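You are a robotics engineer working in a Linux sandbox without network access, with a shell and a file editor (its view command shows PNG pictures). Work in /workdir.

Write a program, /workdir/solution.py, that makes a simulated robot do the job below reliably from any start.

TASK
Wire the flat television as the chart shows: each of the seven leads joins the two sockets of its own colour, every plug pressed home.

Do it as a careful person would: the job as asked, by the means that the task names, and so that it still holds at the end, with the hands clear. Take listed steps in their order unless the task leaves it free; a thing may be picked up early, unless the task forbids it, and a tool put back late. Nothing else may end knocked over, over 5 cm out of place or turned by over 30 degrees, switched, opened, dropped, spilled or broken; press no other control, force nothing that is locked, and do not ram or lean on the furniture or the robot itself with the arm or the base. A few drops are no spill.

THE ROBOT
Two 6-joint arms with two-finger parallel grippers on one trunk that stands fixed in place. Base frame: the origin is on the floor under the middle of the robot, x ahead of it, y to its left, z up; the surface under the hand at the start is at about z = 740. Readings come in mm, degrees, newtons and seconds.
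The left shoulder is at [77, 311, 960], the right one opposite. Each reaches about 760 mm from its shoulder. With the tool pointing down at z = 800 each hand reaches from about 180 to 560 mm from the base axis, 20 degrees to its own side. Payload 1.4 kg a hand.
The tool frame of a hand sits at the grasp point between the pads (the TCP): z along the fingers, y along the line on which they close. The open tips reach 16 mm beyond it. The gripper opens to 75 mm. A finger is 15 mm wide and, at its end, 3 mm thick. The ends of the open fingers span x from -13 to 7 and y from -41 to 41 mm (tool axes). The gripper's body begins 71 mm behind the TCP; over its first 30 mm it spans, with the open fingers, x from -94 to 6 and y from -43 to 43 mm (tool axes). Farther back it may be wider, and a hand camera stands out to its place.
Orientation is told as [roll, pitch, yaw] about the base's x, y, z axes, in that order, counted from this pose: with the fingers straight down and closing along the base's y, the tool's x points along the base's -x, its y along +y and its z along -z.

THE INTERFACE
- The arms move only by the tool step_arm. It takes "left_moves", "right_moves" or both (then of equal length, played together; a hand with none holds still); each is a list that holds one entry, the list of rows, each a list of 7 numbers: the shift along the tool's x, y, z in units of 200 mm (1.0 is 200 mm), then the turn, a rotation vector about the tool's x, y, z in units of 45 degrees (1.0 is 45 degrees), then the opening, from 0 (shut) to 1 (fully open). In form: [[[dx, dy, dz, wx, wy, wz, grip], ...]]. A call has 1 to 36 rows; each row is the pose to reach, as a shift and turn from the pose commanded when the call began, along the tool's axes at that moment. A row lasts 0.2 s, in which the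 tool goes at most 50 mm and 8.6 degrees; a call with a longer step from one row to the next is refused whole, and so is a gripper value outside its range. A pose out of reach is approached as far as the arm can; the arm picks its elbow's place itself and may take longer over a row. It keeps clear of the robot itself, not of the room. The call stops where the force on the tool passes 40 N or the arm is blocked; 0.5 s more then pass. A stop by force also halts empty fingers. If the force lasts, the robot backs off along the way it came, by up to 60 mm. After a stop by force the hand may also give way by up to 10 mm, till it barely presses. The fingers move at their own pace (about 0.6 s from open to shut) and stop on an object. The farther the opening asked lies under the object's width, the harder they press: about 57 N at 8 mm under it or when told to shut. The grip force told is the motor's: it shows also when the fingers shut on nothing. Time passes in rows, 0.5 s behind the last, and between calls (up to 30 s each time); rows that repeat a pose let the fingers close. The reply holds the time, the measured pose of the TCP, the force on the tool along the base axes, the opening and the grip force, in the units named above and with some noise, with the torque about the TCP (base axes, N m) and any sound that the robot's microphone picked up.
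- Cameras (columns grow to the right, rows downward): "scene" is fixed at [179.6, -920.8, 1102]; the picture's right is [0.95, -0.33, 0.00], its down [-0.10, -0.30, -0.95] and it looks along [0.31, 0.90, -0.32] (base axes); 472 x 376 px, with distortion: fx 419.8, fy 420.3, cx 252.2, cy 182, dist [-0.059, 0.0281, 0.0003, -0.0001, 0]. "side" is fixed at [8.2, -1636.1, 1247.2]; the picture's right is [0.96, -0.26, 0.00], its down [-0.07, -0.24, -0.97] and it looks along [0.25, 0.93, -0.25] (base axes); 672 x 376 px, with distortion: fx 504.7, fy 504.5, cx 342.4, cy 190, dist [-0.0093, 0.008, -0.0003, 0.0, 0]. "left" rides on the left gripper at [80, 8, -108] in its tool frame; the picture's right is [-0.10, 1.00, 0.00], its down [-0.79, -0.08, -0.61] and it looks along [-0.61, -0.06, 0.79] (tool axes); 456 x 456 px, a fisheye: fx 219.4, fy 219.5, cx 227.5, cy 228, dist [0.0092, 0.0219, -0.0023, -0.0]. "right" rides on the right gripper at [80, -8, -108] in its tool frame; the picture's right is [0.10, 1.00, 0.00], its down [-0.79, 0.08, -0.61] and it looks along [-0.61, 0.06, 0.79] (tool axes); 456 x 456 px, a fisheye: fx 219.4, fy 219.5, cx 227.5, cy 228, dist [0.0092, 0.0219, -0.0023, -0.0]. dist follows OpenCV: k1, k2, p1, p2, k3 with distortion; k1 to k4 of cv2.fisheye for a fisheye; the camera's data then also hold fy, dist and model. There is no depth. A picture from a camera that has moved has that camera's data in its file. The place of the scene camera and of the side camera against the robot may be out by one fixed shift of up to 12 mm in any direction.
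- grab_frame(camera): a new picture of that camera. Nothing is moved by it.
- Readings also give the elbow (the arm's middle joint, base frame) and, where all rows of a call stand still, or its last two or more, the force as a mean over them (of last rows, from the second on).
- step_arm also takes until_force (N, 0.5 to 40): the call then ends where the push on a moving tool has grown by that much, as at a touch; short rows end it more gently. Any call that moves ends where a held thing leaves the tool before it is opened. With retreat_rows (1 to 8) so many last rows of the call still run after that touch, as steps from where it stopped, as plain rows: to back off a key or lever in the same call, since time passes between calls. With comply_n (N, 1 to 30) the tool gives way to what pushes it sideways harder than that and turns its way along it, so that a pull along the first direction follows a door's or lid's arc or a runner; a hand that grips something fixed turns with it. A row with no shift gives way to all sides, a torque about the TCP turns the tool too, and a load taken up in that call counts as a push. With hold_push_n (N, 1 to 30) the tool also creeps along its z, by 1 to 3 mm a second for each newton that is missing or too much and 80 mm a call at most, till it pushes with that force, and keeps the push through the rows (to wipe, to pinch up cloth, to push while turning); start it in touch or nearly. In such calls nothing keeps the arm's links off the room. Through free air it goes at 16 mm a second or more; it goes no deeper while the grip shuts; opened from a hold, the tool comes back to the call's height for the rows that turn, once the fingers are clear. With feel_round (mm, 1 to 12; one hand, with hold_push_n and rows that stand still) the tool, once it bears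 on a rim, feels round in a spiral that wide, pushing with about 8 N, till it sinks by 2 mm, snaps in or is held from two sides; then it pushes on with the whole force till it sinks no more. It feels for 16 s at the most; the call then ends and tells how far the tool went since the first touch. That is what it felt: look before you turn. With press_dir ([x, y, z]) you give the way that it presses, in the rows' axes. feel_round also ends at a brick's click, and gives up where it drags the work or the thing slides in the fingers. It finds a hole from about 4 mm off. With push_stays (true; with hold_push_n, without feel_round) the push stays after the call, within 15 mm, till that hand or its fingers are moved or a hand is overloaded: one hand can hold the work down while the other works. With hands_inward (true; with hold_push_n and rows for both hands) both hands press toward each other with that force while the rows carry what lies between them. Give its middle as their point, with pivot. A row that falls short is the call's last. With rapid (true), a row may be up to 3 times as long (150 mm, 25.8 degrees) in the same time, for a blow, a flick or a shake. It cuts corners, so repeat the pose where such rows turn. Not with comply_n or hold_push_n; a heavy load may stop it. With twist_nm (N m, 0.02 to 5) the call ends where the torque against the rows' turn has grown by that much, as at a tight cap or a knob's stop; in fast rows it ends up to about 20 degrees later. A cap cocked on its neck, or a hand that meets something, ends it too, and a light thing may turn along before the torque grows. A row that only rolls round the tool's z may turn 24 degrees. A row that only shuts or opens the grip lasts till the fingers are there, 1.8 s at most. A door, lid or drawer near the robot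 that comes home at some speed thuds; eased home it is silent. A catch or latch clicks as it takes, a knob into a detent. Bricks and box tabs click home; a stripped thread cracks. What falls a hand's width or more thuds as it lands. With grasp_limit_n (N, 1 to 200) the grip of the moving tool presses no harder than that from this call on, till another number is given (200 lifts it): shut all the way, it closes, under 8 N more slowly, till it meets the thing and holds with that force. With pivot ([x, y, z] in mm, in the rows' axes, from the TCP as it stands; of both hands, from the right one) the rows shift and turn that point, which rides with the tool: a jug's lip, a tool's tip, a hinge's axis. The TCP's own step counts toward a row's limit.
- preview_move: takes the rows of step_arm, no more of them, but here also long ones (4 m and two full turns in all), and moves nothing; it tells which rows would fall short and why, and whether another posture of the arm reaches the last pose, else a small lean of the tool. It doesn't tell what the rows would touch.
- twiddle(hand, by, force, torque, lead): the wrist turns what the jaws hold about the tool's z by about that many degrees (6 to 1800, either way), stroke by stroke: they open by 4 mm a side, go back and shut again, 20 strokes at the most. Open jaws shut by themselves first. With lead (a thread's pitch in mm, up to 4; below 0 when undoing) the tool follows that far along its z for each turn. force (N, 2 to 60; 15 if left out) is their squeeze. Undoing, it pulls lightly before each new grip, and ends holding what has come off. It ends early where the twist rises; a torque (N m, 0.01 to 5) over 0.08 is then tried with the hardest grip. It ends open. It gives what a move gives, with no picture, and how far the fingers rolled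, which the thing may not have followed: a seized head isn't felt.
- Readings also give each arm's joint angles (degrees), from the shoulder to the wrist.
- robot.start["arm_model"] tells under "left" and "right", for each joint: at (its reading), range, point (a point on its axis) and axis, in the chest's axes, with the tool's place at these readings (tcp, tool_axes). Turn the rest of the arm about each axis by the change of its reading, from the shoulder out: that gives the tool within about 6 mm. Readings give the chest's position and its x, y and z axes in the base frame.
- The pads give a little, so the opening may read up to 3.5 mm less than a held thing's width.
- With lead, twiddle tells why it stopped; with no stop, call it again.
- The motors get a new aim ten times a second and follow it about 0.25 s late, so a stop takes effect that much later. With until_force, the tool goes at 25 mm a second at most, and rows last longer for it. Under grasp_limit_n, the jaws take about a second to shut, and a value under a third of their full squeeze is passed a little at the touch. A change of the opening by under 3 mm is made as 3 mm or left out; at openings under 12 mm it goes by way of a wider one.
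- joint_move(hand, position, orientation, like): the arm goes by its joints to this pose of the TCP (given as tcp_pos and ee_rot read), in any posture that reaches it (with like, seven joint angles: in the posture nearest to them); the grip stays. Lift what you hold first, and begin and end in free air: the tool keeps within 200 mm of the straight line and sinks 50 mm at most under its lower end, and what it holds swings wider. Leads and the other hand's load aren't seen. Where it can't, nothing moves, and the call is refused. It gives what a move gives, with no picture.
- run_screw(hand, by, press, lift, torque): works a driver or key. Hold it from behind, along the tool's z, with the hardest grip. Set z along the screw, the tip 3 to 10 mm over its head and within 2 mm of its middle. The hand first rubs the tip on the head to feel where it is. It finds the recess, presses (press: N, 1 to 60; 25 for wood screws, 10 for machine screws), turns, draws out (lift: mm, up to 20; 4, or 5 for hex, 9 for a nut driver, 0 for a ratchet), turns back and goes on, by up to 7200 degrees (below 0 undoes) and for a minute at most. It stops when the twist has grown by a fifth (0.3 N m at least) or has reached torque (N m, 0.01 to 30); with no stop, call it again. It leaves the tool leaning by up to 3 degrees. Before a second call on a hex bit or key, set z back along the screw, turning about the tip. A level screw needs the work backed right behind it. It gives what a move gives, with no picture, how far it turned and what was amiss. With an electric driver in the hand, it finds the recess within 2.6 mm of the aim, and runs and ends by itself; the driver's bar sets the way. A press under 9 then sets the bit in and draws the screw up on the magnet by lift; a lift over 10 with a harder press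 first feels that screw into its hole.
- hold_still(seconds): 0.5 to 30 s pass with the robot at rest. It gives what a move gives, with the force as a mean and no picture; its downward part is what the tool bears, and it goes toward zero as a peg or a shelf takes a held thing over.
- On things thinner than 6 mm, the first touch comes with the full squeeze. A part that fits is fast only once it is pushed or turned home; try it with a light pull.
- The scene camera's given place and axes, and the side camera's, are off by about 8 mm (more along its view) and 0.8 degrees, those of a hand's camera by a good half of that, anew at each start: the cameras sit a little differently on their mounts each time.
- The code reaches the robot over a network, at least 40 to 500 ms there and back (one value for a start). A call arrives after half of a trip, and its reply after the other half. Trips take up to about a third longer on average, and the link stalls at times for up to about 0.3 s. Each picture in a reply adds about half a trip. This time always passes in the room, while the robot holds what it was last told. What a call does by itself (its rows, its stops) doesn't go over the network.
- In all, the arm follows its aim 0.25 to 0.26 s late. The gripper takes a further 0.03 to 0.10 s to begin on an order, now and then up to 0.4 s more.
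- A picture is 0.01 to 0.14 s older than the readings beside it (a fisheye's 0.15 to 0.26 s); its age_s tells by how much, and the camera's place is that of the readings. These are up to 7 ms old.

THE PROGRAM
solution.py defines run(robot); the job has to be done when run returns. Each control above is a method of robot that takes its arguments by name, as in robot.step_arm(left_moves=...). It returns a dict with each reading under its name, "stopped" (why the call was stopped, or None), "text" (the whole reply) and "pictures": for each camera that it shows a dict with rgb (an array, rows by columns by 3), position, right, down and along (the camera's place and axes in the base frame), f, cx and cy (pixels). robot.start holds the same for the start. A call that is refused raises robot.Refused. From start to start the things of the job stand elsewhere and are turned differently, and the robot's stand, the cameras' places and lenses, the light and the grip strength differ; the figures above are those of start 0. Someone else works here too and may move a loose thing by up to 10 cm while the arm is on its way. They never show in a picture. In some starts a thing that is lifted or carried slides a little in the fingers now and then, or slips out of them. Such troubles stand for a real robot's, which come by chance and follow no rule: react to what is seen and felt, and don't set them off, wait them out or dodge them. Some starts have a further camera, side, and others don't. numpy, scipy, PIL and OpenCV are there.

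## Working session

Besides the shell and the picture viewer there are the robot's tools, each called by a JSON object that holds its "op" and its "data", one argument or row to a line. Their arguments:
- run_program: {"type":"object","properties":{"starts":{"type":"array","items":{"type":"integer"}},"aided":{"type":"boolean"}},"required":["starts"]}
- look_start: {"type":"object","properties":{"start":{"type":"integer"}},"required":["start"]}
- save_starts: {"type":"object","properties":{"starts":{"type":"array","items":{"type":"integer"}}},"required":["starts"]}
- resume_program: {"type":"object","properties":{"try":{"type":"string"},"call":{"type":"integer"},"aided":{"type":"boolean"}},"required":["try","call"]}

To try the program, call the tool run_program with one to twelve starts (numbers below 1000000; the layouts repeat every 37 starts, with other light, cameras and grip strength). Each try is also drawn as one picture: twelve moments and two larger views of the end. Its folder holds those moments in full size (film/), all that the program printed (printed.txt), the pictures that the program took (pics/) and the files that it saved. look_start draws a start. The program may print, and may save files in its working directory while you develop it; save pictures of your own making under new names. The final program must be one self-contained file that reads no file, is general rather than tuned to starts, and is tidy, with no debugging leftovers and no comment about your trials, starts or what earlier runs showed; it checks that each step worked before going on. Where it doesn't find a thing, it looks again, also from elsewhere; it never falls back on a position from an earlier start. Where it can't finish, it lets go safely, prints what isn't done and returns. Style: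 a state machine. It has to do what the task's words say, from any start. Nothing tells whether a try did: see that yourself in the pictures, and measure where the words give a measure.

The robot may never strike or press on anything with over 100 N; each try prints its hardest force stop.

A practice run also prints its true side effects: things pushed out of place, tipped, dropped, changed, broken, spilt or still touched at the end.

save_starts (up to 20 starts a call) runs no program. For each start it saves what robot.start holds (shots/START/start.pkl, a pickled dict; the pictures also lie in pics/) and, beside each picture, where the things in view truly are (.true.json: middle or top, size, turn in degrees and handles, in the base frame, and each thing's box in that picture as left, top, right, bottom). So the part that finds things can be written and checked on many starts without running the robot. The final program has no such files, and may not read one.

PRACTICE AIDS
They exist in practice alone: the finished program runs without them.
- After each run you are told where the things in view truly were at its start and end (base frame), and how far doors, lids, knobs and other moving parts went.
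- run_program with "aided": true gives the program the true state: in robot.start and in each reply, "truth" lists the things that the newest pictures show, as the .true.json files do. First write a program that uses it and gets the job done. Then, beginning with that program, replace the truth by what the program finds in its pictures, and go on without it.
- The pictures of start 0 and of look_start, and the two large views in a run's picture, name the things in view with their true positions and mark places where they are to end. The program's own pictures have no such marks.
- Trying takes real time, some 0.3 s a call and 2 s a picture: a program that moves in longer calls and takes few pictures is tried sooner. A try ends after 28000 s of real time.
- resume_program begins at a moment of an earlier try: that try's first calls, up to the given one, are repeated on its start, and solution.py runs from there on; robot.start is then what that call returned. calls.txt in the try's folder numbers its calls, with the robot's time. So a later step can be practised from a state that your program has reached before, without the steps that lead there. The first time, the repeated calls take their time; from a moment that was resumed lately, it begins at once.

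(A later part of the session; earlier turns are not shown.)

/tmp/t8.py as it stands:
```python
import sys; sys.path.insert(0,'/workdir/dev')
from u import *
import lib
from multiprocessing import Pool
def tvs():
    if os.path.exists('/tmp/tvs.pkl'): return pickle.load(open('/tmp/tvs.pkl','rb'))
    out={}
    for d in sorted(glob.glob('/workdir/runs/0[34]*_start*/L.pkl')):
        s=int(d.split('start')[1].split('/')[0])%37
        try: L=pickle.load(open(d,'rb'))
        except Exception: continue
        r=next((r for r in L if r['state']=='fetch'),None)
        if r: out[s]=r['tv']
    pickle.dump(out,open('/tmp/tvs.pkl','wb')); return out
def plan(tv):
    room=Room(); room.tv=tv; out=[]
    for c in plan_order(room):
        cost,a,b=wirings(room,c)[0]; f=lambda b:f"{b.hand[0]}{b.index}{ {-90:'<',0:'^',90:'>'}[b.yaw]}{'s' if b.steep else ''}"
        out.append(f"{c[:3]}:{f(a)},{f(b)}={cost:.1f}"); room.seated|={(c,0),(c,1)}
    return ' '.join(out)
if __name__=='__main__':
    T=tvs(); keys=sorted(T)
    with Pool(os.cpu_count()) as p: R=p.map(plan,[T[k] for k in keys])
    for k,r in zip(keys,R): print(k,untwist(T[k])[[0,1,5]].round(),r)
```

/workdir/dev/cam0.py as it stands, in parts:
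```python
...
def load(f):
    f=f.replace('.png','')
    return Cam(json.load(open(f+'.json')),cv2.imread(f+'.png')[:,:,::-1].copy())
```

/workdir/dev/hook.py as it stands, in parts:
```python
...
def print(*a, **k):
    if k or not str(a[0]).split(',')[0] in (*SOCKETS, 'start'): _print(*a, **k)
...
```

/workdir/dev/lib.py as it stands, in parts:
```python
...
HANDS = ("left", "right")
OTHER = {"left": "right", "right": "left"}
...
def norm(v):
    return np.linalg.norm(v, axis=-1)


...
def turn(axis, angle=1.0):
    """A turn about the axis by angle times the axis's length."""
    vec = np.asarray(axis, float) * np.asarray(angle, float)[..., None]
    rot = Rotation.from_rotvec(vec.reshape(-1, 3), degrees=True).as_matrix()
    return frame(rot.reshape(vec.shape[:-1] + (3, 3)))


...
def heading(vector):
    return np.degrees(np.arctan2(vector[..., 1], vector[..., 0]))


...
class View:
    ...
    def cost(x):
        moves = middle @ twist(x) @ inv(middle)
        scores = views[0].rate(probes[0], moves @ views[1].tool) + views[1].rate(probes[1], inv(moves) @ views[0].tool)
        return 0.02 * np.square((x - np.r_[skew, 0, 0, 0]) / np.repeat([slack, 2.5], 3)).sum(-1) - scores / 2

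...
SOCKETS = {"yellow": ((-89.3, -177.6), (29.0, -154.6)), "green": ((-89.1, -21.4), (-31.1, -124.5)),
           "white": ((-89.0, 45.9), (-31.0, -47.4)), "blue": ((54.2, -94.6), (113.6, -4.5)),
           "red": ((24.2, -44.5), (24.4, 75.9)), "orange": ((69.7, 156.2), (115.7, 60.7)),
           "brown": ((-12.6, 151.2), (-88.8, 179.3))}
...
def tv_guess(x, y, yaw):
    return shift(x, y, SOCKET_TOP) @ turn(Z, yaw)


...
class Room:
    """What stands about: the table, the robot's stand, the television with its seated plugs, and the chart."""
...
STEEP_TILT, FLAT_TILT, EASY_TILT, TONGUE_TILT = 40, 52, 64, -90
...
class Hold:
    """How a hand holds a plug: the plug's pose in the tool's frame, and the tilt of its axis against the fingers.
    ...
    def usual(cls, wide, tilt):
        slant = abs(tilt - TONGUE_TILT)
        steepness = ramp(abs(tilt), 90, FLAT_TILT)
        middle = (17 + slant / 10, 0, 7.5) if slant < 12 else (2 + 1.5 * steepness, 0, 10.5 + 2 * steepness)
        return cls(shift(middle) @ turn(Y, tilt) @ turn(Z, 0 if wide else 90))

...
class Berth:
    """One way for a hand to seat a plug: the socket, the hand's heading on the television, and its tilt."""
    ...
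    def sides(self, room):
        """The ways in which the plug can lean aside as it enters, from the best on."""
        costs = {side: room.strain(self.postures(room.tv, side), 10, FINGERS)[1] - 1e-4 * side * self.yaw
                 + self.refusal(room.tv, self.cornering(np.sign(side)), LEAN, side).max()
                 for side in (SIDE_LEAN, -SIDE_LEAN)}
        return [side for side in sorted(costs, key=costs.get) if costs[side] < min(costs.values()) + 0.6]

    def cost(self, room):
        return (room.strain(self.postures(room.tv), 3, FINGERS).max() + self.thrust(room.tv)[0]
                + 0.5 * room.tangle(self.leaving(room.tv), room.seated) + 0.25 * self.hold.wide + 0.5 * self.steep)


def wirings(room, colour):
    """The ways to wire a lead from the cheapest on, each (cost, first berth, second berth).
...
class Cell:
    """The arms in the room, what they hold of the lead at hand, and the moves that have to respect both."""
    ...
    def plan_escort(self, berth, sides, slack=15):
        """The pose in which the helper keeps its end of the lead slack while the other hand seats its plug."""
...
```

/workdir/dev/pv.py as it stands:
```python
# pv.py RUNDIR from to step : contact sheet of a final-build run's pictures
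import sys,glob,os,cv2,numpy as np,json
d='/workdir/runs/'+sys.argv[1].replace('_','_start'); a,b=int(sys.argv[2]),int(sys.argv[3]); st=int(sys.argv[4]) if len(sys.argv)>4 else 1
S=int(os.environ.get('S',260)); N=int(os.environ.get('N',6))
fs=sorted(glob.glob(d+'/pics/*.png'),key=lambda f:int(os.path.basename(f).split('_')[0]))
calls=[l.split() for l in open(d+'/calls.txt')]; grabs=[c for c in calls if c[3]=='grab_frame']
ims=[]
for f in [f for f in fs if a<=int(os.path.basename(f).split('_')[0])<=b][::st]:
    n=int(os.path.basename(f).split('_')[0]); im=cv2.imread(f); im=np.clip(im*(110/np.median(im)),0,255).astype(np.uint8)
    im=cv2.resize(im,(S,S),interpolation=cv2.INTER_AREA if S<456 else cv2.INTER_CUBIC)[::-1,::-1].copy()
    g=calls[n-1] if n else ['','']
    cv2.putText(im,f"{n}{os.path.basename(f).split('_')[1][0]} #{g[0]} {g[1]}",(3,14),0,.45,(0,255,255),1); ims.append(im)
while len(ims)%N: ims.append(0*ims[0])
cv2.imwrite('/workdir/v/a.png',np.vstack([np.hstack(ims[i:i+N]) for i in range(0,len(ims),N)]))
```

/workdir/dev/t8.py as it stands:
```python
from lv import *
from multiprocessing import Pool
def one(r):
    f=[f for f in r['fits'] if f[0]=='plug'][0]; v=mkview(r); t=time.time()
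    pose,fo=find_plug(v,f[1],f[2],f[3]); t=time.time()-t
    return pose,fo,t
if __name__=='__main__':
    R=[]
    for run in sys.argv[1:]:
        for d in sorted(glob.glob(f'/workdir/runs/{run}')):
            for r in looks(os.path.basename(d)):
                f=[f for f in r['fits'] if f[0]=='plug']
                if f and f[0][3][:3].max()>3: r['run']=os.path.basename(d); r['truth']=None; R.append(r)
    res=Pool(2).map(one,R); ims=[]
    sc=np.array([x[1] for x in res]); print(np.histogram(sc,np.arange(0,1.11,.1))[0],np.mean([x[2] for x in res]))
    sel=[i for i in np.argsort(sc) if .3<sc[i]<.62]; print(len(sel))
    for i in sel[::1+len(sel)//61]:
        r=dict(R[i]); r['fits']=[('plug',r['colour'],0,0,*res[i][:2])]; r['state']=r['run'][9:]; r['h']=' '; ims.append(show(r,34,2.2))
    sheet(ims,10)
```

View /workdir/v/a.png

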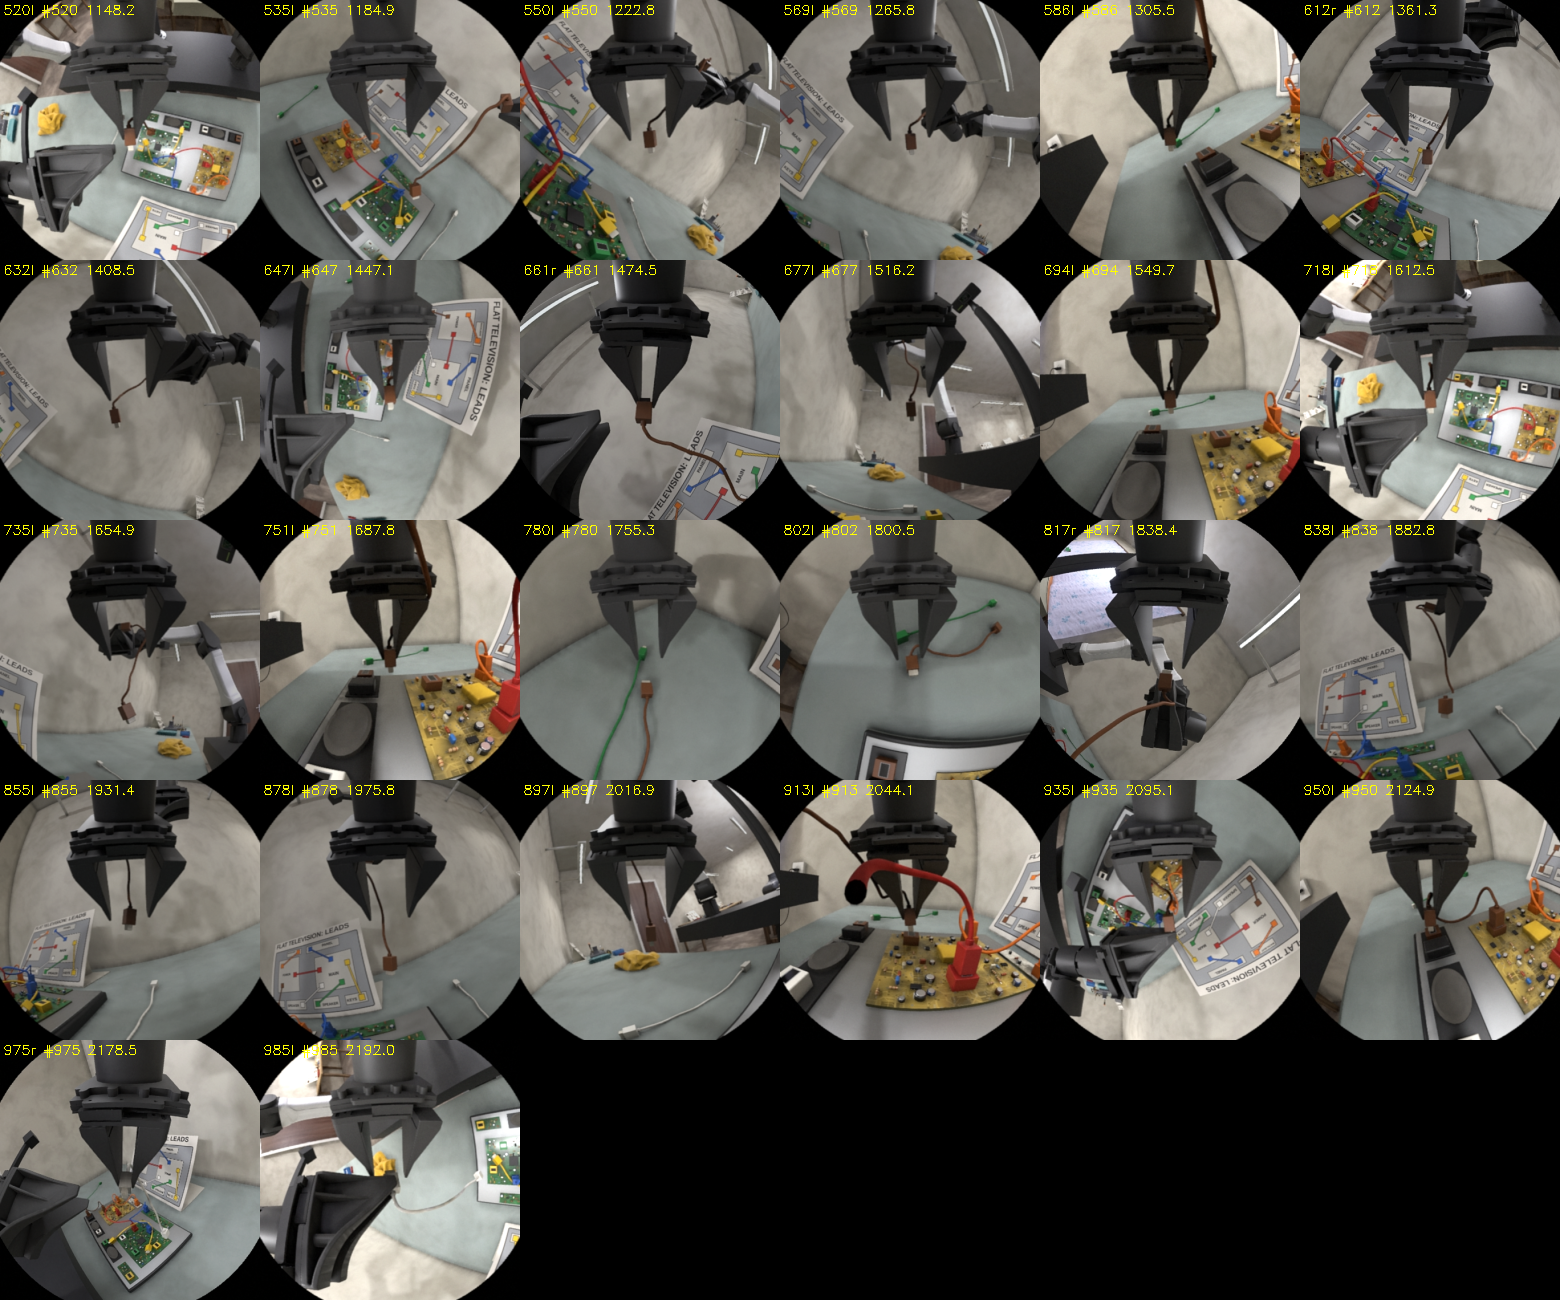

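```bash
cd /workdir && cat > /tmp/t12.py <<'EOF'
exec(open('/tmp/t8.py').read().split("if __name__")[0])
T=tvs()
E={32:((299,-190),(479,132)),33:((292,-218),(514,76)),34:((331,-148),(474,192)),35:((257,-32),(461,276)),36:((357,-186),(550,128))}
for k,(a,b) in E.items():
    a,b=np.array(a,float),np.array(b,float); la,lb=np.array(SOCKETS['yellow'][0]),np.array(SOCKETS['orange'][0])
    yaw=heading(b-a)-heading(lb-la); R=turn(Z,yaw)[:2,:2]; c=(a+b)/2-R@(la+lb)/2
    T[k]=tv_guess(*c,yaw)
pickle.dump(T,open('/tmp/tvs.pkl','wb')); print(sorted(T))
EOF
python /tmp/t12.py; nproc; time python /tmp/t8.py
```

```text
[0, 1, 2, 3, 4, 5, 6, 7, 8, 9, 10, 11, 12, 13, 14, 15, 16, 17, 18, 19, 23, 25, 32, 33, 34, 35, 36]
2
0 [425.  -8. -10.] gre:r1>,l0<=0.0 ora:l1^,l0<=0.4 whi:l1<,l0<=0.9 red:r1>,r0>=0.3 blu:r1>,r0>=0.2 yel:r1>,r0>=0.2 bro:l0<,l1<=0.1
1 [328.  68.   1.] red:r0>,l1<=0.0 bro:l0<,r1>=0.3 whi:r0>,r1>=0.4 gre:r0>,r1>=1.2 blu:r0>,l1<=0.0 yel:r1>,r0>=0.2 ora:l1<,l0<=0.1
2 [413.  11.   0.] gre:r1>,l0<=0.0 whi:l1<,l0<=0.9 red:r0>,l1<=0.1 blu:r0>,l1<=0.1 yel:r1>,r0>=0.2 ora:l1<,l0<=0.1 bro:l0<,l1<=0.1
3 [382. 104.  -3.] gre:r1>,l0<=0.0 whi:l1<,l0<=0.9 red:r0>,l1<=0.1 blu:r0>,l1<=0.0 bro:l0<,l1<s=2.1 yel:r1>,r0>=0.2 ora:l1<,l0<=0.2
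4 [426.   1.  -7.] gre:r1>,l0<=0.0 ora:l1^,l0<=0.4 whi:l1<,l0<=0.9 red:r1>,r0>=0.3 blu:r1>,r0>=0.2 yel:r1>,r0>=0.2 bro:l0<,l1<=0.1
5 [379. 116.   2.] gre:r1>,l0<=0.0 whi:l1<,l0<=0.9 red:r0>,l1<=0.1 blu:r0>,l1<=0.0 yel:r1>,r0>=0.2 ora:l1<,l0<=0.1 bro:l0<,l1<s=0.7
6 [372.  28.  10.] whi:r1>,l0<=0.1 red:r0>,l1<=0.0 gre:r0>,r1>=1.0 blu:r0>,l1<=0.0 yel:r1>,r0>=0.2 ora:l1<,l0<=0.1 bro:l0<,l1<=0.2
7 [413.  99.   3.] gre:r1>,l0<=0.0 whi:l1<,l0<=0.9 red:r0>,l1<=0.1 blu:r0>,l1<=0.0 yel:r1>,r0>=0.2 ora:l1<,l0<=0.1 bro:l0<,l1<s=0.7
8 [509.  92.   0.] blu:l1^,r0^=0.6 gre:r1>,l0<=0.0 ora:l1^,l0^=0.7 yel:r1>,r0>=0.2 whi:l1<,l0<=0.9 red:l0<,l1^=0.7 bro:l0<,l1<=0.2
9 [464.  70.  -2.] blu:l1^,r0>=0.2 gre:r1>,l0<=0.0 yel:r1>,r0>=0.2 ora:l1^,l0^=0.7 whi:l1<,l0<=0.9 red:l0<,l1^=0.7 bro:l0<,l1<=0.3
10 [456.  26.  -6.] blu:l1^,r0>=0.3 gre:r1>,l0<=0.0 yel:r1>,r0>=0.2 ora:l1^,l0^=0.7 whi:l1<,l0<=0.9 red:l0<,l1^=0.7 bro:l0<,l1<=0.1
11 [466.   6. -10.] blu:l1^,r0>=0.4 gre:r1>,l0<=0.0 yel:r1>,r0>=0.2 ora:l1^,l0^=0.7 whi:l1<,l0<=0.9 red:l0<,l1^=0.7 bro:l0<,l1<=0.1
12 [450.  78.   7.] gre:r1>,l0<=0.0 whi:l1<,l0<=0.9 red:r0>,l1<=0.1 blu:r0>,l1<=0.2 yel:r1>,r0>=0.2 ora:l1<,l0<=0.2 bro:l0<,l1<=0.1
13 [447. 127.   3.] gre:r1>,l0<=0.0 whi:l1<,l0<=0.9 yel:l1<,r0>=0.0 blu:l0<,l1<=0.2 red:l0<,l1<=0.2 ora:l1<,l0<=0.2 bro:l0<,l1<s=0.7
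14 [385.  87.   3.] red:r0>,l1<=0.0 bro:l0<,r1>=0.4 whi:r0>,r1>=0.2 gre:r0>,r1>=1.0 blu:r0>,l1<=0.0 yel:r1>,r0>=0.2 ora:l1<,l0<=0.1
15 [483.  30.  -2.] blu:l1^,r0>=0.4 gre:r1>,l0<=0.0 ora:l1^,l0^=0.7 whi:l1<,l0<=0.9 red:l0<,l1^=0.7 yel:r1>,r0>=0.2 bro:l0<,l1<=0.1
16 [397. 144.  10.] gre:r1>,l0<=0.0 whi:l1<,l0<=0.9 red:r0>,l1<=0.1 blu:r0>,l1<=0.0 yel:r1>,r0>=0.2 ora:l1<,l0<=0.1 bro:l0<,l1<s=0.7
17 [437.  11.  -3.] blu:l1^,r0>=0.2 gre:r1>,l0<=0.0 yel:r1>,r0>=0.2 ora:l1^,l0<=0.4 whi:l1<,l0<=0.9 red:l0<,r1^=0.6 bro:l0<,l1<=0.1
18 [359. 126.   2.] gre:r1>,l0<=0.0 whi:l1<,l0<=0.9 red:r0>,l1<=0.1 blu:r0>,l1<=0.0 yel:r1>,r0>=0.2 ora:l1<,l0<=0.2 bro:l0<,l1<s=2.8
19 [397.  40.  -2.] gre:r1>,l0<=0.0 whi:l1<,l0<=0.9 red:r0>,l1<=0.1 blu:r0>,l1<=0.0 yel:r1>,r0>=0.2 ora:l1<,l0<=0.1 bro:l0<,l1<=0.1
23 [493.  79. -10.] blu:l1^,r0>=0.3 ora:l1^,l0^=0.7 red:l0<,l1^=0.6 bro:l0^,l1>=0.6 whi:r0>,r1>=0.1 gre:r0>,r1>=1.0 yel:r1>,r0>=0.2
25 [457.  -4.   7.] blu:l1^,r0>=0.4 gre:r1>,l0<=0.0 yel:r1>,r0>=0.2 whi:l1<,l0<=0.9 red:l0<,l1<=0.2 ora:l1<,l0<=0.3 bro:l0<,l1<=0.1
32 [399. -19.  -4.] gre:r1>,l0<=0.0 whi:l1<,l0<=0.9 red:r0>,l1<=0.1 ora:r1>,l0<=0.1 blu:r1>,r0>=0.1 yel:r1>,r0>=0.2 bro:l0<,l1<=0.1
33 [415. -62. -12.] gre:r1>,l0<=0.0 whi:l1<,l0<=0.9 red:r0>,l1<=0.1 ora:r1>,l0<=0.0 blu:r1>,r0>=0.1 yel:r1>,r0>=0.2 bro:l0<,l1<=0.1
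34 [412.  33.   3.] gre:r1>,l0<=0.0 whi:l1<,l0<=0.9 red:r0>,l1<=0.1 blu:r0>,l1<=0.0 yel:r1>,r0>=0.2 ora:l1<,l0<=0.1 bro:l0<,l1<=0.1
35 [370. 131.  -8.] red:r0>,l1<=0.0 blu:r0>,l1<=0.0 ora:l1<,l0^=0.5 bro:l1>,l0>s=1.9 whi:r0>,r1>=0.2 gre:r0>,r1>=1.1 yel:r1>,r0>=0.4
36 [464. -19.  -6.] blu:r1^,r0>=0.4 gre:r1>,l0<=0.0 yel:r1>,r0>=0.2 ora:l1^,l0^=0.7 whi:l1<,l0<=0.9 red:l0<,r1^=0.6 bro:l0<,l1<=0.1
real	0m18.040s
user	0m32.180s
sys	0m0.055s
```

```bash
cd /workdir && cat > /tmp/t13.py <<'EOF'
exec(open('/tmp/t8.py').read().split("if __name__")[0])
T=tvs()
f=lambda b:f"{b.hand[0]}{b.index}{ {-90:'<',0:'^',90:'>'}[b.yaw]}{'s' if b.steep else ''}"
for k in (35,18,3,23,5):
  for seated in ((),('red','blue','orange')):
    room=Room(); room.tv=T[k]; room.seated={(c,i) for c in seated for i in (0,1)}
    print(k,seated)
    print('  ways',' '.join(f"{f(a)},{f(b)}={c:.2f}" for c,a,b in wirings(room,'brown')[:9]))
    B=[Berth(h,'brown',i,y,t) for h,i,y,t in product(HANDS,(0,1),(-90,0,90),(52,40))]
    print('  berths',' '.join(f"{f(b)}={b.cost(room):.1f}" for b in B if b.cost(room)<6))
EOF
python /tmp/t13.py
```

```text
35 ()
  ways l1>,l0>s=1.75 l1>,l0>=1.91 l0>,l1>=2.13 l0^s,l1>=2.16 l0<s,l1>=2.22 l0>s,l1>=2.46 l0>,l1>s=2.54 l0^s,l1>s=2.56 l0<s,l1>s=2.62
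  berths l0<s=1.3 l0^s=1.2 l0>=0.7 l0>s=0.5 l1>=0.1 l1>s=0.5
35 ('red', 'blue', 'orange')
  ways l1>,l0>s=1.92 l0^s,l1>=2.16 l0<s,l1>=2.22 l0^s,l1>s=2.56 l0<s,l1>s=2.62 l0>s,l1>=2.64 l1>,l0<s=2.72 l1>,l0>=2.78 l1>s,l0>s=2.83
  berths l0<s=1.3 l0^s=1.2 l0>=1.5 l0>s=0.7 l1>=0.1 l1>s=0.5
18 ()
  ways l0<,l1<s=2.79 l0<s,l1<s=2.87 l1<s,l0<s=3.09 l1<s,l0<=3.51 l0<,l1>s=6.85 l1<s,l0>s=6.88 l0<s,l1>s=6.93 l0>s,l1<s=7.88 l1>s,l0<s=7.93
  berths l0<=0.9 l0<s=0.5 l0>s=4.5 l1<s=1.7 l1>s=5.6
18 ('red', 'blue', 'orange')
  ways l0<,l1<s=2.79 l0<s,l1<s=2.87 l1<s,l0<s=3.09 l1<s,l0<=3.51 l0<,l1>s=6.85 l0<s,l1>s=6.93 l1<s,l0>s=7.06 l1>s,l0<s=7.93 l0>s,l1<s=8.06
  berths l0<=0.9 l0<s=0.5 l0>s=4.7 l1<s=1.7 l1>s=5.6
3 ()
  ways l0<,l1>s=1.99 l0<,l1<s=2.08 l0<s,l1>s=2.25 l0<s,l1<s=2.34 l1<s,l0<s=2.56 l1<s,l0<=2.80 l1<s,l0>s=2.95 l0^s,l1>s=3.08 l0^s,l1<s=3.16
  berths l0<=0.7 l0<s=0.5 l0^s=1.3 l0>s=1.1 l1<s=1.2 l1>s=0.9
3 ('red', 'blue', 'orange')
  ways l0<,l1>s=1.99 l0<,l1<s=2.08 l0<s,l1>s=2.25 l0<s,l1<s=2.34 l1<s,l0<s=2.56 l1<s,l0<=2.80 l0^s,l1>s=3.08 l1<s,l0>s=3.13 l0^s,l1<s=3.16
  berths l0<=0.7 l0<s=0.5 l0^s=1.3 l0>s=1.3 l1<s=1.2 l1>s=0.9
23 ()
  ways l0^,l1>=0.63 l0^,l1^=0.89 l1^,l0>=0.96 l0^,l1<s=1.11 l0^,l1>s=1.13 l1^,l0>s=1.13 l0<,l1>=1.19 l0^,l1^s=1.22 l1^,l0^=1.35
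  berths l0<=0.8 l0<s=0.5 l0^=0.3 l0^s=0.8 l0>=0.3 l0>s=0.5 l1<s=0.7 l1^=0.5 l1^s=0.8 l1>=0.0 l1>s=0.5
23 ('red', 'blue', 'orange')
  ways l0^,l1>=0.63 l0^,l1^=0.89 l0^,l1<s=1.11 l0^,l1>s=1.13 l0<,l1>=1.19 l0^,l1^s=1.22 l1^,l0>s=1.31 l1^,l0^=1.35 l1^,l0<s=1.35
  berths l0<=0.8 l0<s=0.5 l0^=0.3 l0^s=0.8 l0>=1.0 l0>s=0.7 l1<s=0.7 l1^=0.5 l1^s=0.8 l1>=0.0 l1>s=0.5
5 ()
  ways l0<,l1<s=0.74 l1<s,l0<=1.46 l0<s,l1<s=1.70 l1<s,l0<s=1.91 l0^s,l1<s=4.14 l1<s,l0^s=4.59 l1<s,l0>s=5.68 l0<,l1>s=5.84 l0>s,l1<s=6.68
  berths l0<=0.0 l0<s=0.5 l0^s=2.9 l0>s=4.5 l1<s=0.5 l1>s=5.4
5 ('red', 'blue', 'orange')
  ways l0<,l1<s=0.74 l1<s,l0<=1.46 l0<s,l1<s=1.70 l1<s,l0<s=1.91 l0^s,l1<s=4.14 l1<s,l0^s=4.59 l0<,l1>s=5.84 l1<s,l0>s=5.86 l0<s,l1>s=6.79
  berths l0<=0.0 l0<s=0.5 l0^s=2.9 l0>s=4.7 l1<s=0.5 l1>s=5.4
```

```bash
cd /workdir && cat > /tmp/t14.py <<'EOF'
import sys; sys.path.insert(0,'/workdir/dev')
from u import *
import re
n=0; moves=[]
for d in sorted(glob.glob('/workdir/runs/03[0-9]_start*')+glob.glob('/workdir/runs/04[0-4]_start*')):
    try: L=pickle.load(open(d+'/L.pkl','rb'))
    except Exception: continue
    S={}; F={}
    for r in L:
        for f in r['fits']:
            if f[0]=='lead' and f[2] is not None:
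                if r['state']=='survey' and f[3]>S.get(f[1],(0.45,))[0]: S[f[1]]=(f[3],f[2])
    if len(S)<5: continue
    T=open(d+'/log.txt').read().split('\n')
    seen=[]; out=[]
    for i,l in enumerate(T):
        w=l.split()
        if len(w)>3 and w[2]=='FETCH' and w[3] not in seen:
            seen.append(w[3]); z=None; looks=0
            for m in T[i+1:]:
                v=m.split()
                if len(v)>2 and v[2]=='grip' : z=np.array(re.findall(r'\[(.*?)\]',m)[0].split(),float); break
                if len(v)>2 and v[2] in('RECOVER',): break
            if w[3] in S:
                dist=None if z is None else norm(S[w[3]][1][:,:2]-z[:2]).min()
                if z is None or dist>45: out.append(f"{w[3]}(after {','.join(c[:2] for c in seen[:-1])}) {None if z is None else (z.round(),round(dist))}")
    n+=1
    if out: print(d[14:],out)
print(n)
EOF
python /tmp/t14.py
```

```text
030_start1 ['white(after re,br) None', 'yellow(after re,br,wh,gr,bl) None']
030_start14 ['orange(after re,br,wh,gr,bl,ye) (array([453., 535., 761.]), 96)']
030_start4 ['white(after gr,or) None', 'red(after gr,or,wh) None']
030_start6 ['brown(after wh,re,gr,bl,ye) (array([ 514., -297.,  756.]), 92)']
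030_start8 ['brown(after bl,or,re,wh) None', 'yellow(after bl,or,re,wh,br,gr) (array([647., 361., 763.]), 73)']
032_start1 ['white(after re,br) None', 'yellow(after re,br,wh,gr,bl) None']
032_start13 ['blue(after gr,wh,re) None']
032_start18 ['brown(after gr,wh,re,bl,ye,or) (array([ 295., -228.,  758.]), 55)']
032_start5 ['white(after gr) (array([ 466., -161.,  758.]), 170)', 'yellow(after gr,wh,re,bl) (array([291., 432., 757.]), 46)']
032_start6 ['brown(after wh,re,bl,or,gr,ye) (array([ 346., -240.,  762.]), 57)']
034_start11 ['yellow(after bl,or,re,wh,gr) (array([569., 297., 758.]), 70)']
034_start18 ['brown(after gr,wh,re,bl) (array([ 324., -268.,  757.]), 88)']
034_start19 ['green(after ) None', 'yellow(after gr,wh,re,bl) (array([374., 505., 756.]), 128)']
035_start43 ['blue(after wh,re,gr) None', 'brown(after wh,re,gr,bl,ye,or) (array([ 384., -326.,  759.]), 55)']
036_start48 ['yellow(after bl,gr) (array([570., 297., 759.]), 70)']
036_start56 ['green(after ) None']
040_start91 ['blue(after ) None']
042_start2 ['blue(after gr,wh,re) None']
042_start4 ['blue(after gr,or,wh,re) None', 'brown(after gr,or,wh,re,bl,ye) None']
043_start1 ['yellow(after re,br,wh,gr,bl) None', 'orange(after re,br,wh,gr,bl,ye) None']
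043_start11 ['blue(after ) None', 'yellow(after bl,gr) (array([564., 280., 759.]), 53)']
043_start2 ['red(after gr,wh) None']
043_start9 ['brown(after bl,gr,or,wh,ye,re) None']
044_start11 ['yellow(after bl,gr) (array([571., 303., 758.]), 73)']
88
```

```bash
cd /workdir && sed -n 560,672p src/b_see.py
```

```text
    plug, _ = find_plug(view, colour, socket @ shift(SEAT_HEIGHT * Z) @ DOWN, (1, 1, 1, 2, 2, 2))
    likeness = PlugScan(view, colour).rate(receded(view, plug))[0] + 0.2 * (colour == "white")
    return likeness / 0.55 - ramp((slot / np.minimum(*rims)).min(), 0.65, 0.45)


def is_wound(view, colour):
    """Whether a cable of this colour runs across the side of a finger that faces the hand's camera."""
    z = np.arange(-10, -57, -1.0)
    y = view.gap / 2 + np.outer((0.3, 0.5, 0.7), np.interp(-z, -FINGER[4:, 2], FINGER[4:, 1]))
    lines = np.stack(np.broadcast_arrays(6, [y, -y], z), -1)
    return sample(view.cues, view.project(put(view.tool, lines)), CUES.index(colour)).max(-1).min(-1).max() > 0.6


def fit_offsets(sightings, tv):
    """Each arm's joint offsets and the television's pose, from (hand, joints, television in the tool's frame)."""
    def residuals(x):
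        errors = [untwist(inv(tv_guess(*x[:3]) @ inv(seen)) @ forward(hand, q + x[3:].reshape(2, 6)[HANDS.index(hand)]))
                  for hand, q, seen in sightings]
        return np.r_[(errors / np.repeat([1.5, 0.4], 3)).ravel(), x[3:] / np.tile([2, 0.8, 0.8, 2.5, 2, 2], 2)]

    x = least_squares(residuals, np.r_[place(tv)[:2], heading(tv[:3, 0]), np.zeros(12)], loss="soft_l1").x
    return dict(zip(HANDS, x[3:].reshape(2, 6))), tv_guess(*x[:3])


# ---------------------------------------------------------------- leads lying about

LEAD_LENGTH = {"brown": 221, "orange": 242, "blue": 243, "white": 245, "green": 243, "red": 256, "yellow": 256}
TRACE_STEP = 7.0


def level(angle):
    """Level unit vectors with these headings."""
    angle = np.radians(angle)
    return np.stack([np.cos(angle), np.sin(angle), np.zeros_like(angle)], -1)


def colour_at(view, colour, points):
    uv = view.project(points)
    return sample(view.cues, uv, CUES.index(colour)) * view.sees(uv)


def rings(points, *radii):
    """Twelve points round each point at each radius."""
    return points[..., None, :] + np.vstack([radius * level(np.arange(0, 360, 30.0)) for radius in radii])


def shade_likeness(view, colour, points):
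    """Orange and brown share their hue: how much a plug at each point is of the one that is sought."""
    if colour not in ("orange", "brown"):
        return 1
    chroma = np.ptp(sample(view.rgb, view.project(rings(points, 4, 11))), axis=-1).max(-1)
    chroma /= np.median(sample(view.rgb, view.project(rings(points, 24)))[..., 1], -1) + 0.05
    return ramp(chroma, *((0.5, 0.7) if colour == "orange" else (0.7, 0.5)))


def plug_likeness(view, colour, points):
    """How much a plug of this colour seems to lie at each point."""
    core, around = (np.sort(colour_at(view, colour, rings(points, radius)), -1) for radius in (4, 24))
    likeness = (core[..., 2:].mean(-1) - around[..., 9]) * shade_likeness(view, colour, points)
    return ramp(likeness, 0, 0.2 if colour == "white" else 0.6)


def cable_likeness(view, colour, points, across):
    """How much a cable of this colour seems to run through each point."""
    if colour == "brown":
        # So thin, brown shows little hue; but no other cable is both warmer and less red than the ground.
        uv = view.project(points + np.multiply.outer([0, 6, -6], across))
        on, *beside = np.log(sample(view.rgb, uv) + 0.05)
        red, green, blue = np.moveaxis(on - beside, -1, 0)
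        ridge = np.minimum(red - blue, 0.25 * (red - blue) - red) / 0.1
        ridge *= ramp(red - green - 1.2 * (green - blue), 0.2, 0.05)
        return np.tanh(np.maximum(ridge, 0)).mean(0) ** 2 * view.sees(uv[0])
    offsets = (0, 5, -5, 11, -11) if colour == "white" else (0, 5, -5)
    on, *beside = colour_at(view, colour, points + np.multiply.outer(offsets, across))
    return np.tanh(np.maximum(on - np.sort(beside, 0)[len(beside) // 2], 0) / (0.1 if colour == "white" else 0.3))


def flat_ground(points):
    return points * [1, 1, 0] + TABLE_Z * Z


def trace_cable(view, colour, plug, whole, ground):
    """The likeliest course of a cable that leaves this plug, whole or a stretch, and its score (0 to 1)."""
    angle = np.arange(0, 360, 4.0)
    paths, score = np.tile(plug - 5 * Z, (len(angle), 1, 1)), np.zeros(len(angle))
    steps = round((LEAD_LENGTH[colour] - 5 if whole else 90) / TRACE_STEP)
    for step in range(steps):
        bends = np.array([-16, -7, 0, 7, 16]) if step > 1 else np.zeros(1)
        angle, score = (angle[:, None] + bends).ravel(), (score[:, None] - (bends / 35) ** 2).ravel()
        paths = np.repeat(paths, len(bends), 0)
        head = ground(paths[:, -1] + TRACE_STEP * level(angle)) + 4 * Z
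        paths = np.concatenate([paths, head[:, None]], 1)
        if 1 < step < steps - 2:
            score += cable_likeness(view, colour, head, level(angle + 90))
            order = np.argsort(-score)
            _, first = np.unique(np.round(np.c_[head[:, :2] / 1.2, angle / 8])[order], axis=0, return_index=True)
            keep = order[np.sort(first)[:250]]
            paths, angle, score = paths[keep], angle[keep], score[keep]
    score = score / (steps - 4)
    if whole:
        ends = paths[:, -1, None] + 5 * Z + level(angle)[:, None] * [[-7], [0], [7]]
        score *= 0.7 + 0.3 * plug_likeness(view, colour, ends).max(1)
    return paths[np.argmax(score)], score.max()


def lying_spots(view, allowed, ground, decoys):
    """A grid of places for a lying plug, and which of them are allowed, near enough and not by one of the decoys."""
    grid = np.stack(np.meshgrid(np.arange(130, 800, 3.0), np.arange(-700, 740, 3.0), 0, indexing="ij"), -1)
    grid = ground(grid[:, :, 0]) + 9 * Z
    near = (norm(grid - view.eye) < 600) & (np.hypot(grid[..., 0] - 60, np.abs(grid[..., 1]) - 300) < 590)
    return grid, np.all([allowed(grid), near, *(norm(grid - decoy) > 25 for decoy in decoys)], 0)
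```

```bash
cd /workdir && sed -n 58,72p runs/045_start60/calls.txt | tr '\n' ';'; S=390 N=4 python dev/pv.py 045_60 44 70 1 && cp v/a.png v/b.png; S=260 N=6 python dev/pv.py 045_35 125 200 1
```

```text
58 124.6 s grab_frame;59 128.0 s step_arm;60 128.1 s grab_frame;61 128.2 s grab_frame;62 131.6 s step_arm;63 131.7 s grab_frame;64 131.8 s grab_frame;65 134.1 s step_arm;66 136.1 s step_arm;67 137.7 s step_arm;68 137.8 s grab_frame;69 146.8 s step_arm;70 146.9 s grab_frame;71 147.2 s grab_frame;72 150.0 s step_arm;
```

View /workdir/v/b.png

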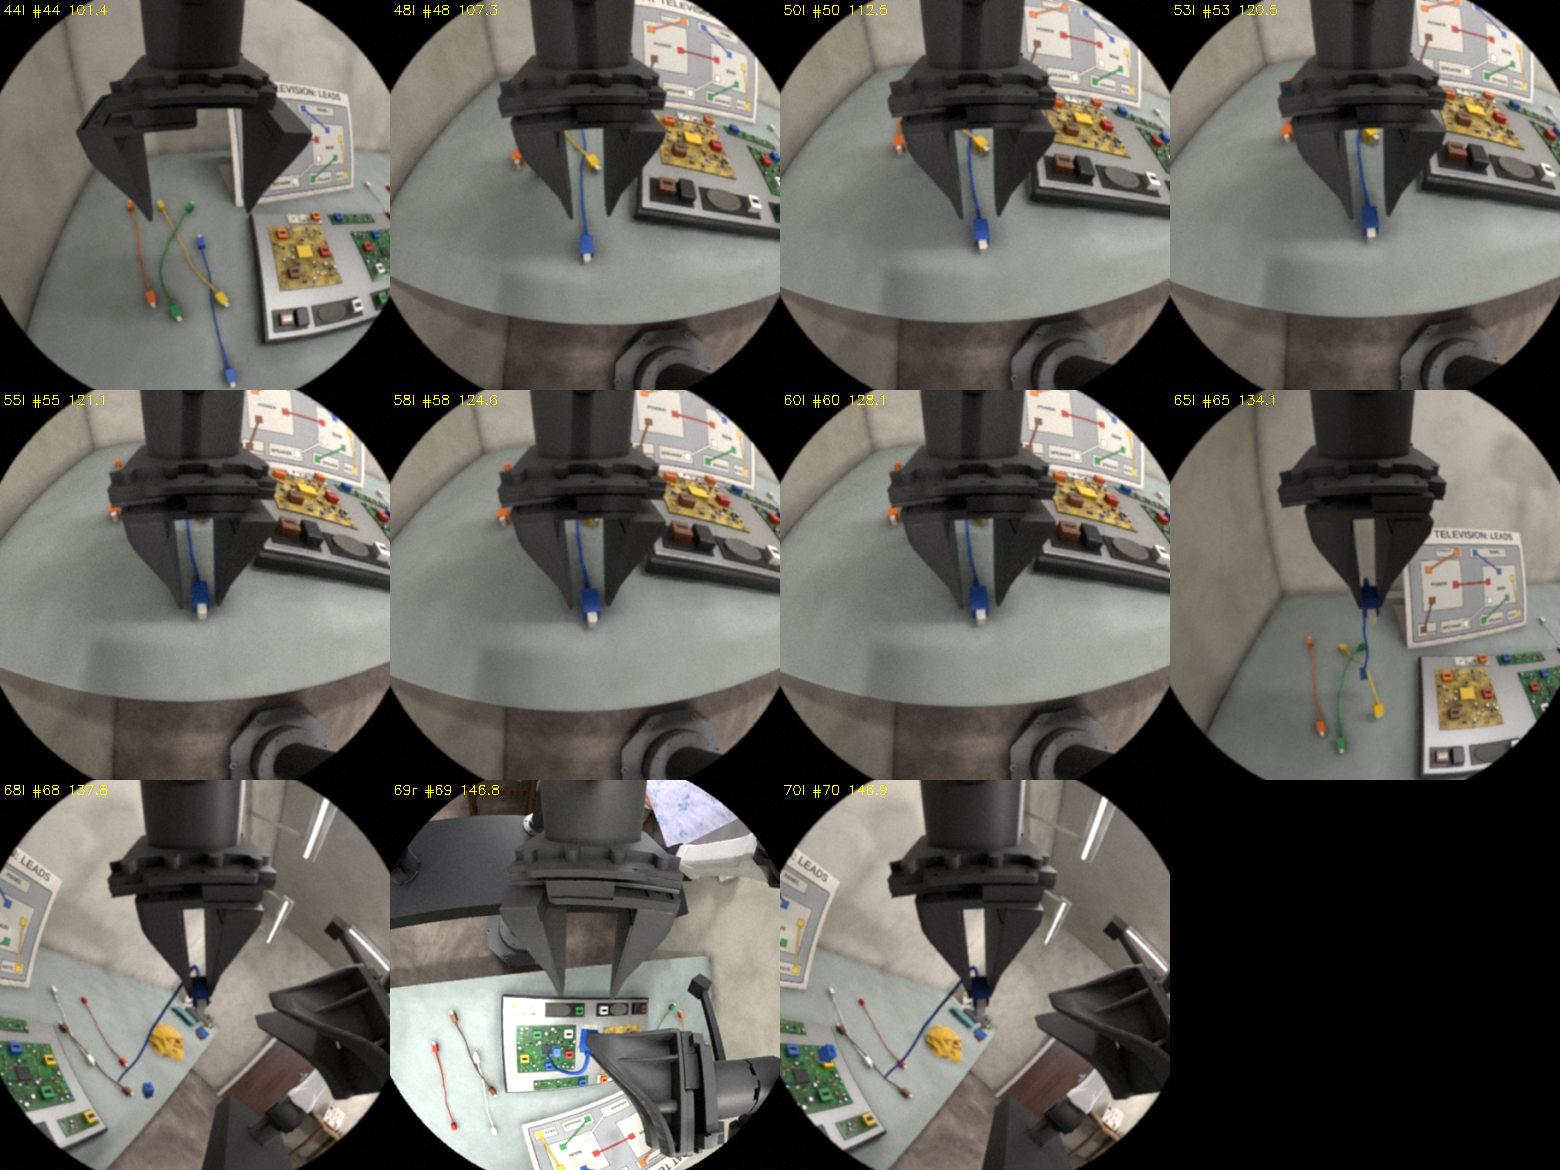

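View /workdir/v/a.png

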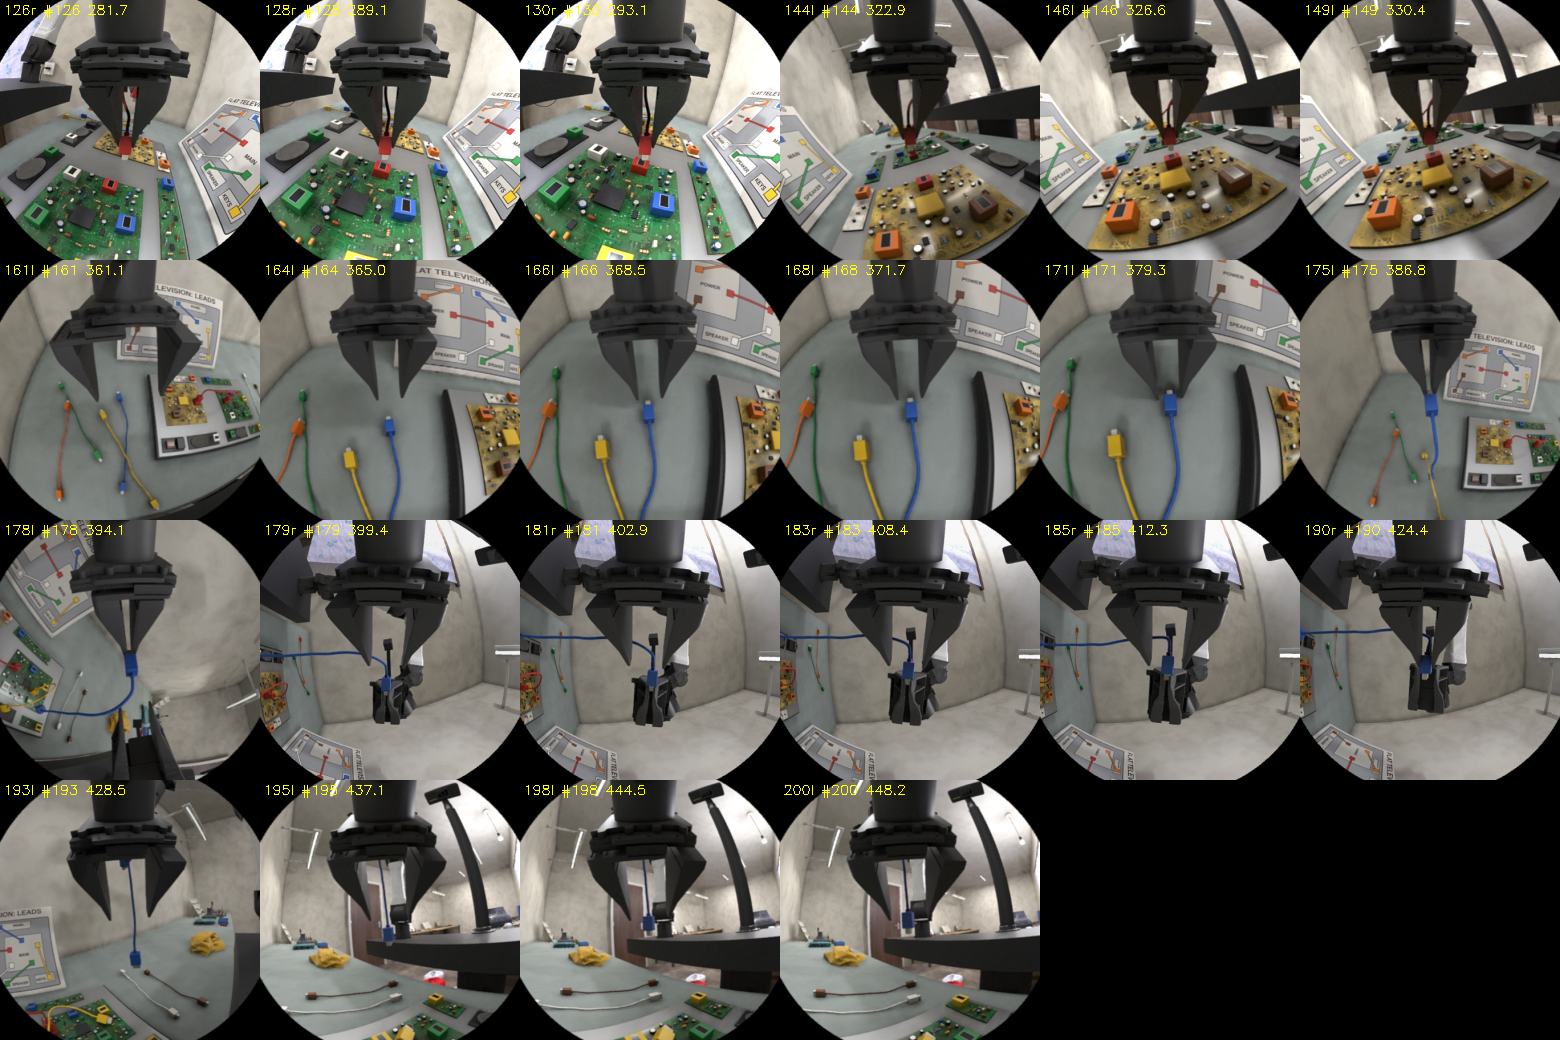

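```bash
cd /workdir && python - <<'EOF'
import cv2,numpy as np,glob
def c(f,x,y,r=55):
    im=cv2.imread(glob.glob(f)[0])[::-1,::-1]; im=np.clip(im*(110/np.median(im)),0,255).astype(np.uint8)
    im=cv2.copyMakeBorder(im,r,r,r,r,cv2.BORDER_CONSTANT)
    return cv2.resize(im[y:y+2*r,x:x+2*r],(500,500),interpolation=cv2.INTER_CUBIC)
cv2.imwrite('v/a.png',np.hstack([c('runs/045_start60/pics/065_*.png',226,335),c('runs/045_start35/pics/175_*.png',228,385,70),c('runs/045_start35/pics/178_*.png',60,325,70)]))
EOF
```

```text
(no output)
```

View /workdir/v/a.png

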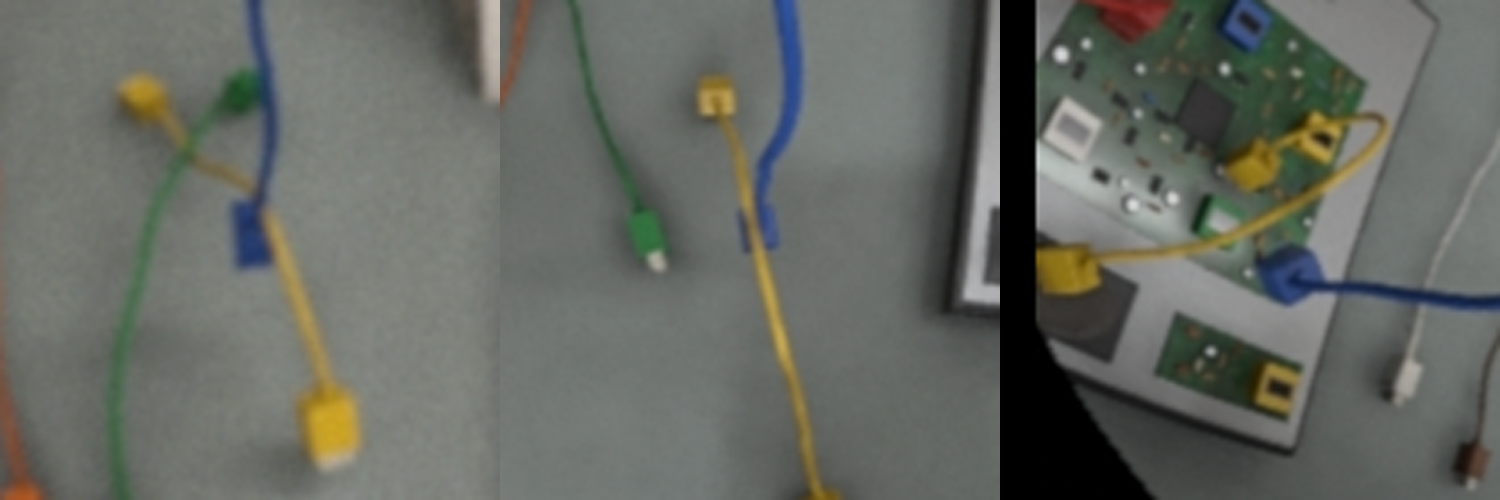

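```bash
cd /workdir && cat > /tmp/t15.py <<'EOF'
exec(open('/tmp/t8.py').read().split("if __name__")[0])
T=tvs()
f=lambda b:f"{b.hand[0]}{b.index}{ {-90:'<',0:'^',90:'>'}[b.yaw]}{'s' if b.steep else ''}"
class A:
    opening={h:10 for h in HANDS}
def esc(k,colour,b,seated=()):
    c=Cell.__new__(Cell); c.room=Room(); c.room.tv=T[k]; c.colour=colour; c.arms=A; c.room.seated={(x,i) for x in seated for i in (0,1)}
    out=[]
    for hold in (Hold.usual(True,TONGUE_TILT),Hold.usual(False,64)):
        c.holds={b.hand:b.hold,OTHER[b.hand]:hold}
        keep=lib.optimise; R=[]
        def op(*a): r=keep(*a); R.append(r); return r
        lib.optimise=op
        for _ in range(2): c.plan_escort(b,b.sides(c.room))
        lib.optimise=keep
        out+=[f"{r[1]:.2f}" for r in R]+[str(R[0][0].round())]
    return ' '.join(out)
for k,col,bs in ((35,'brown',[(1,90,52),(0,90,52),(0,0,40),(0,-90,40)]),(3,'brown',[(0,-90,52)]),(18,'brown',[(0,-90,52)]),(16,'brown',[(0,-90,52)]),(23,'brown',[(0,0,52)]),(8,'orange',[(1,0,52)]),(0,'orange',[(1,0,52)]),(1,'orange',[(1,-90,52)]),(8,'blue',[(1,0,52)])):
    for i,y,t in bs:
        b=Berth('left',col,i,y,t); print(k,col,f(b),esc(k,col,b))
EOF
time python /tmp/t15.py
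```

```text
35 brown l1> 0.66 2.20 [455. 234. 865.  95.  86.  59.] 2.36 2.04 [393. 212. 834. 110.  84.  77.]
35 brown l0> 1.54 1.16 [236. 215. 892.  72.  75. -60.] 3.72 3.47 [299. 195. 888.  34.  57.  77.]
35 brown l0^s 0.11 0.14 [444. 135. 884.  42.  65.  44.] 0.35 0.33 [394. 143. 838.  68.  64. -40.]
35 brown l0<s 0.07 0.07 [386. 137. 885.  43.  63.  22.] 0.14 0.15 [350. 155. 846.  63.  61.  45.]
3 brown l0< 0.01 0.01 [366. 139. 908.  76.  61.   1.] 0.03 0.04 [373. 141. 881.  76.  56.  -8.]
18 brown l0< 0.01 0.01 [339. 162. 912.  74.  59.  -2.] 0.03 0.03 [339. 163. 881.  73.  62.   4.]
16 brown l0< 0.01 0.01 [364. 177. 912.  71.  61.   1.] 0.03 0.02 [371. 178. 885.  86.  51.  14.]
23 brown l0^ 0.07 0.07 [573.  96. 899.  54.  72.  25.] 0.24 0.22 [545.  97. 835.  94.  66. -49.]
8 orange l1^ 0.06 0.07 [668.   6. 907.  62.  73.  14.] 0.57 0.38 [609.   1. 844.  85.  65.  -8.]
0 orange l1^ 0.05 0.04 [ 573. -119.  910.   68.   72.    4.] 0.26 0.43 [ 545. -132.  851.   49.   78. -100.]
1 orange l1< 0.00 0.00 [452.  27. 912.  75.  60.   3.] 0.00 0.00 [451.  27. 912.  75.  60.  -0.]
8 blue l1^ 0.06 0.05 [669. -61. 910.  59.  69.  23.] 0.36 0.41 [660. -58. 835.  67.  69.  10.]
real	0m14.440s
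user	0m10.952s
sys	0m3.658s
```

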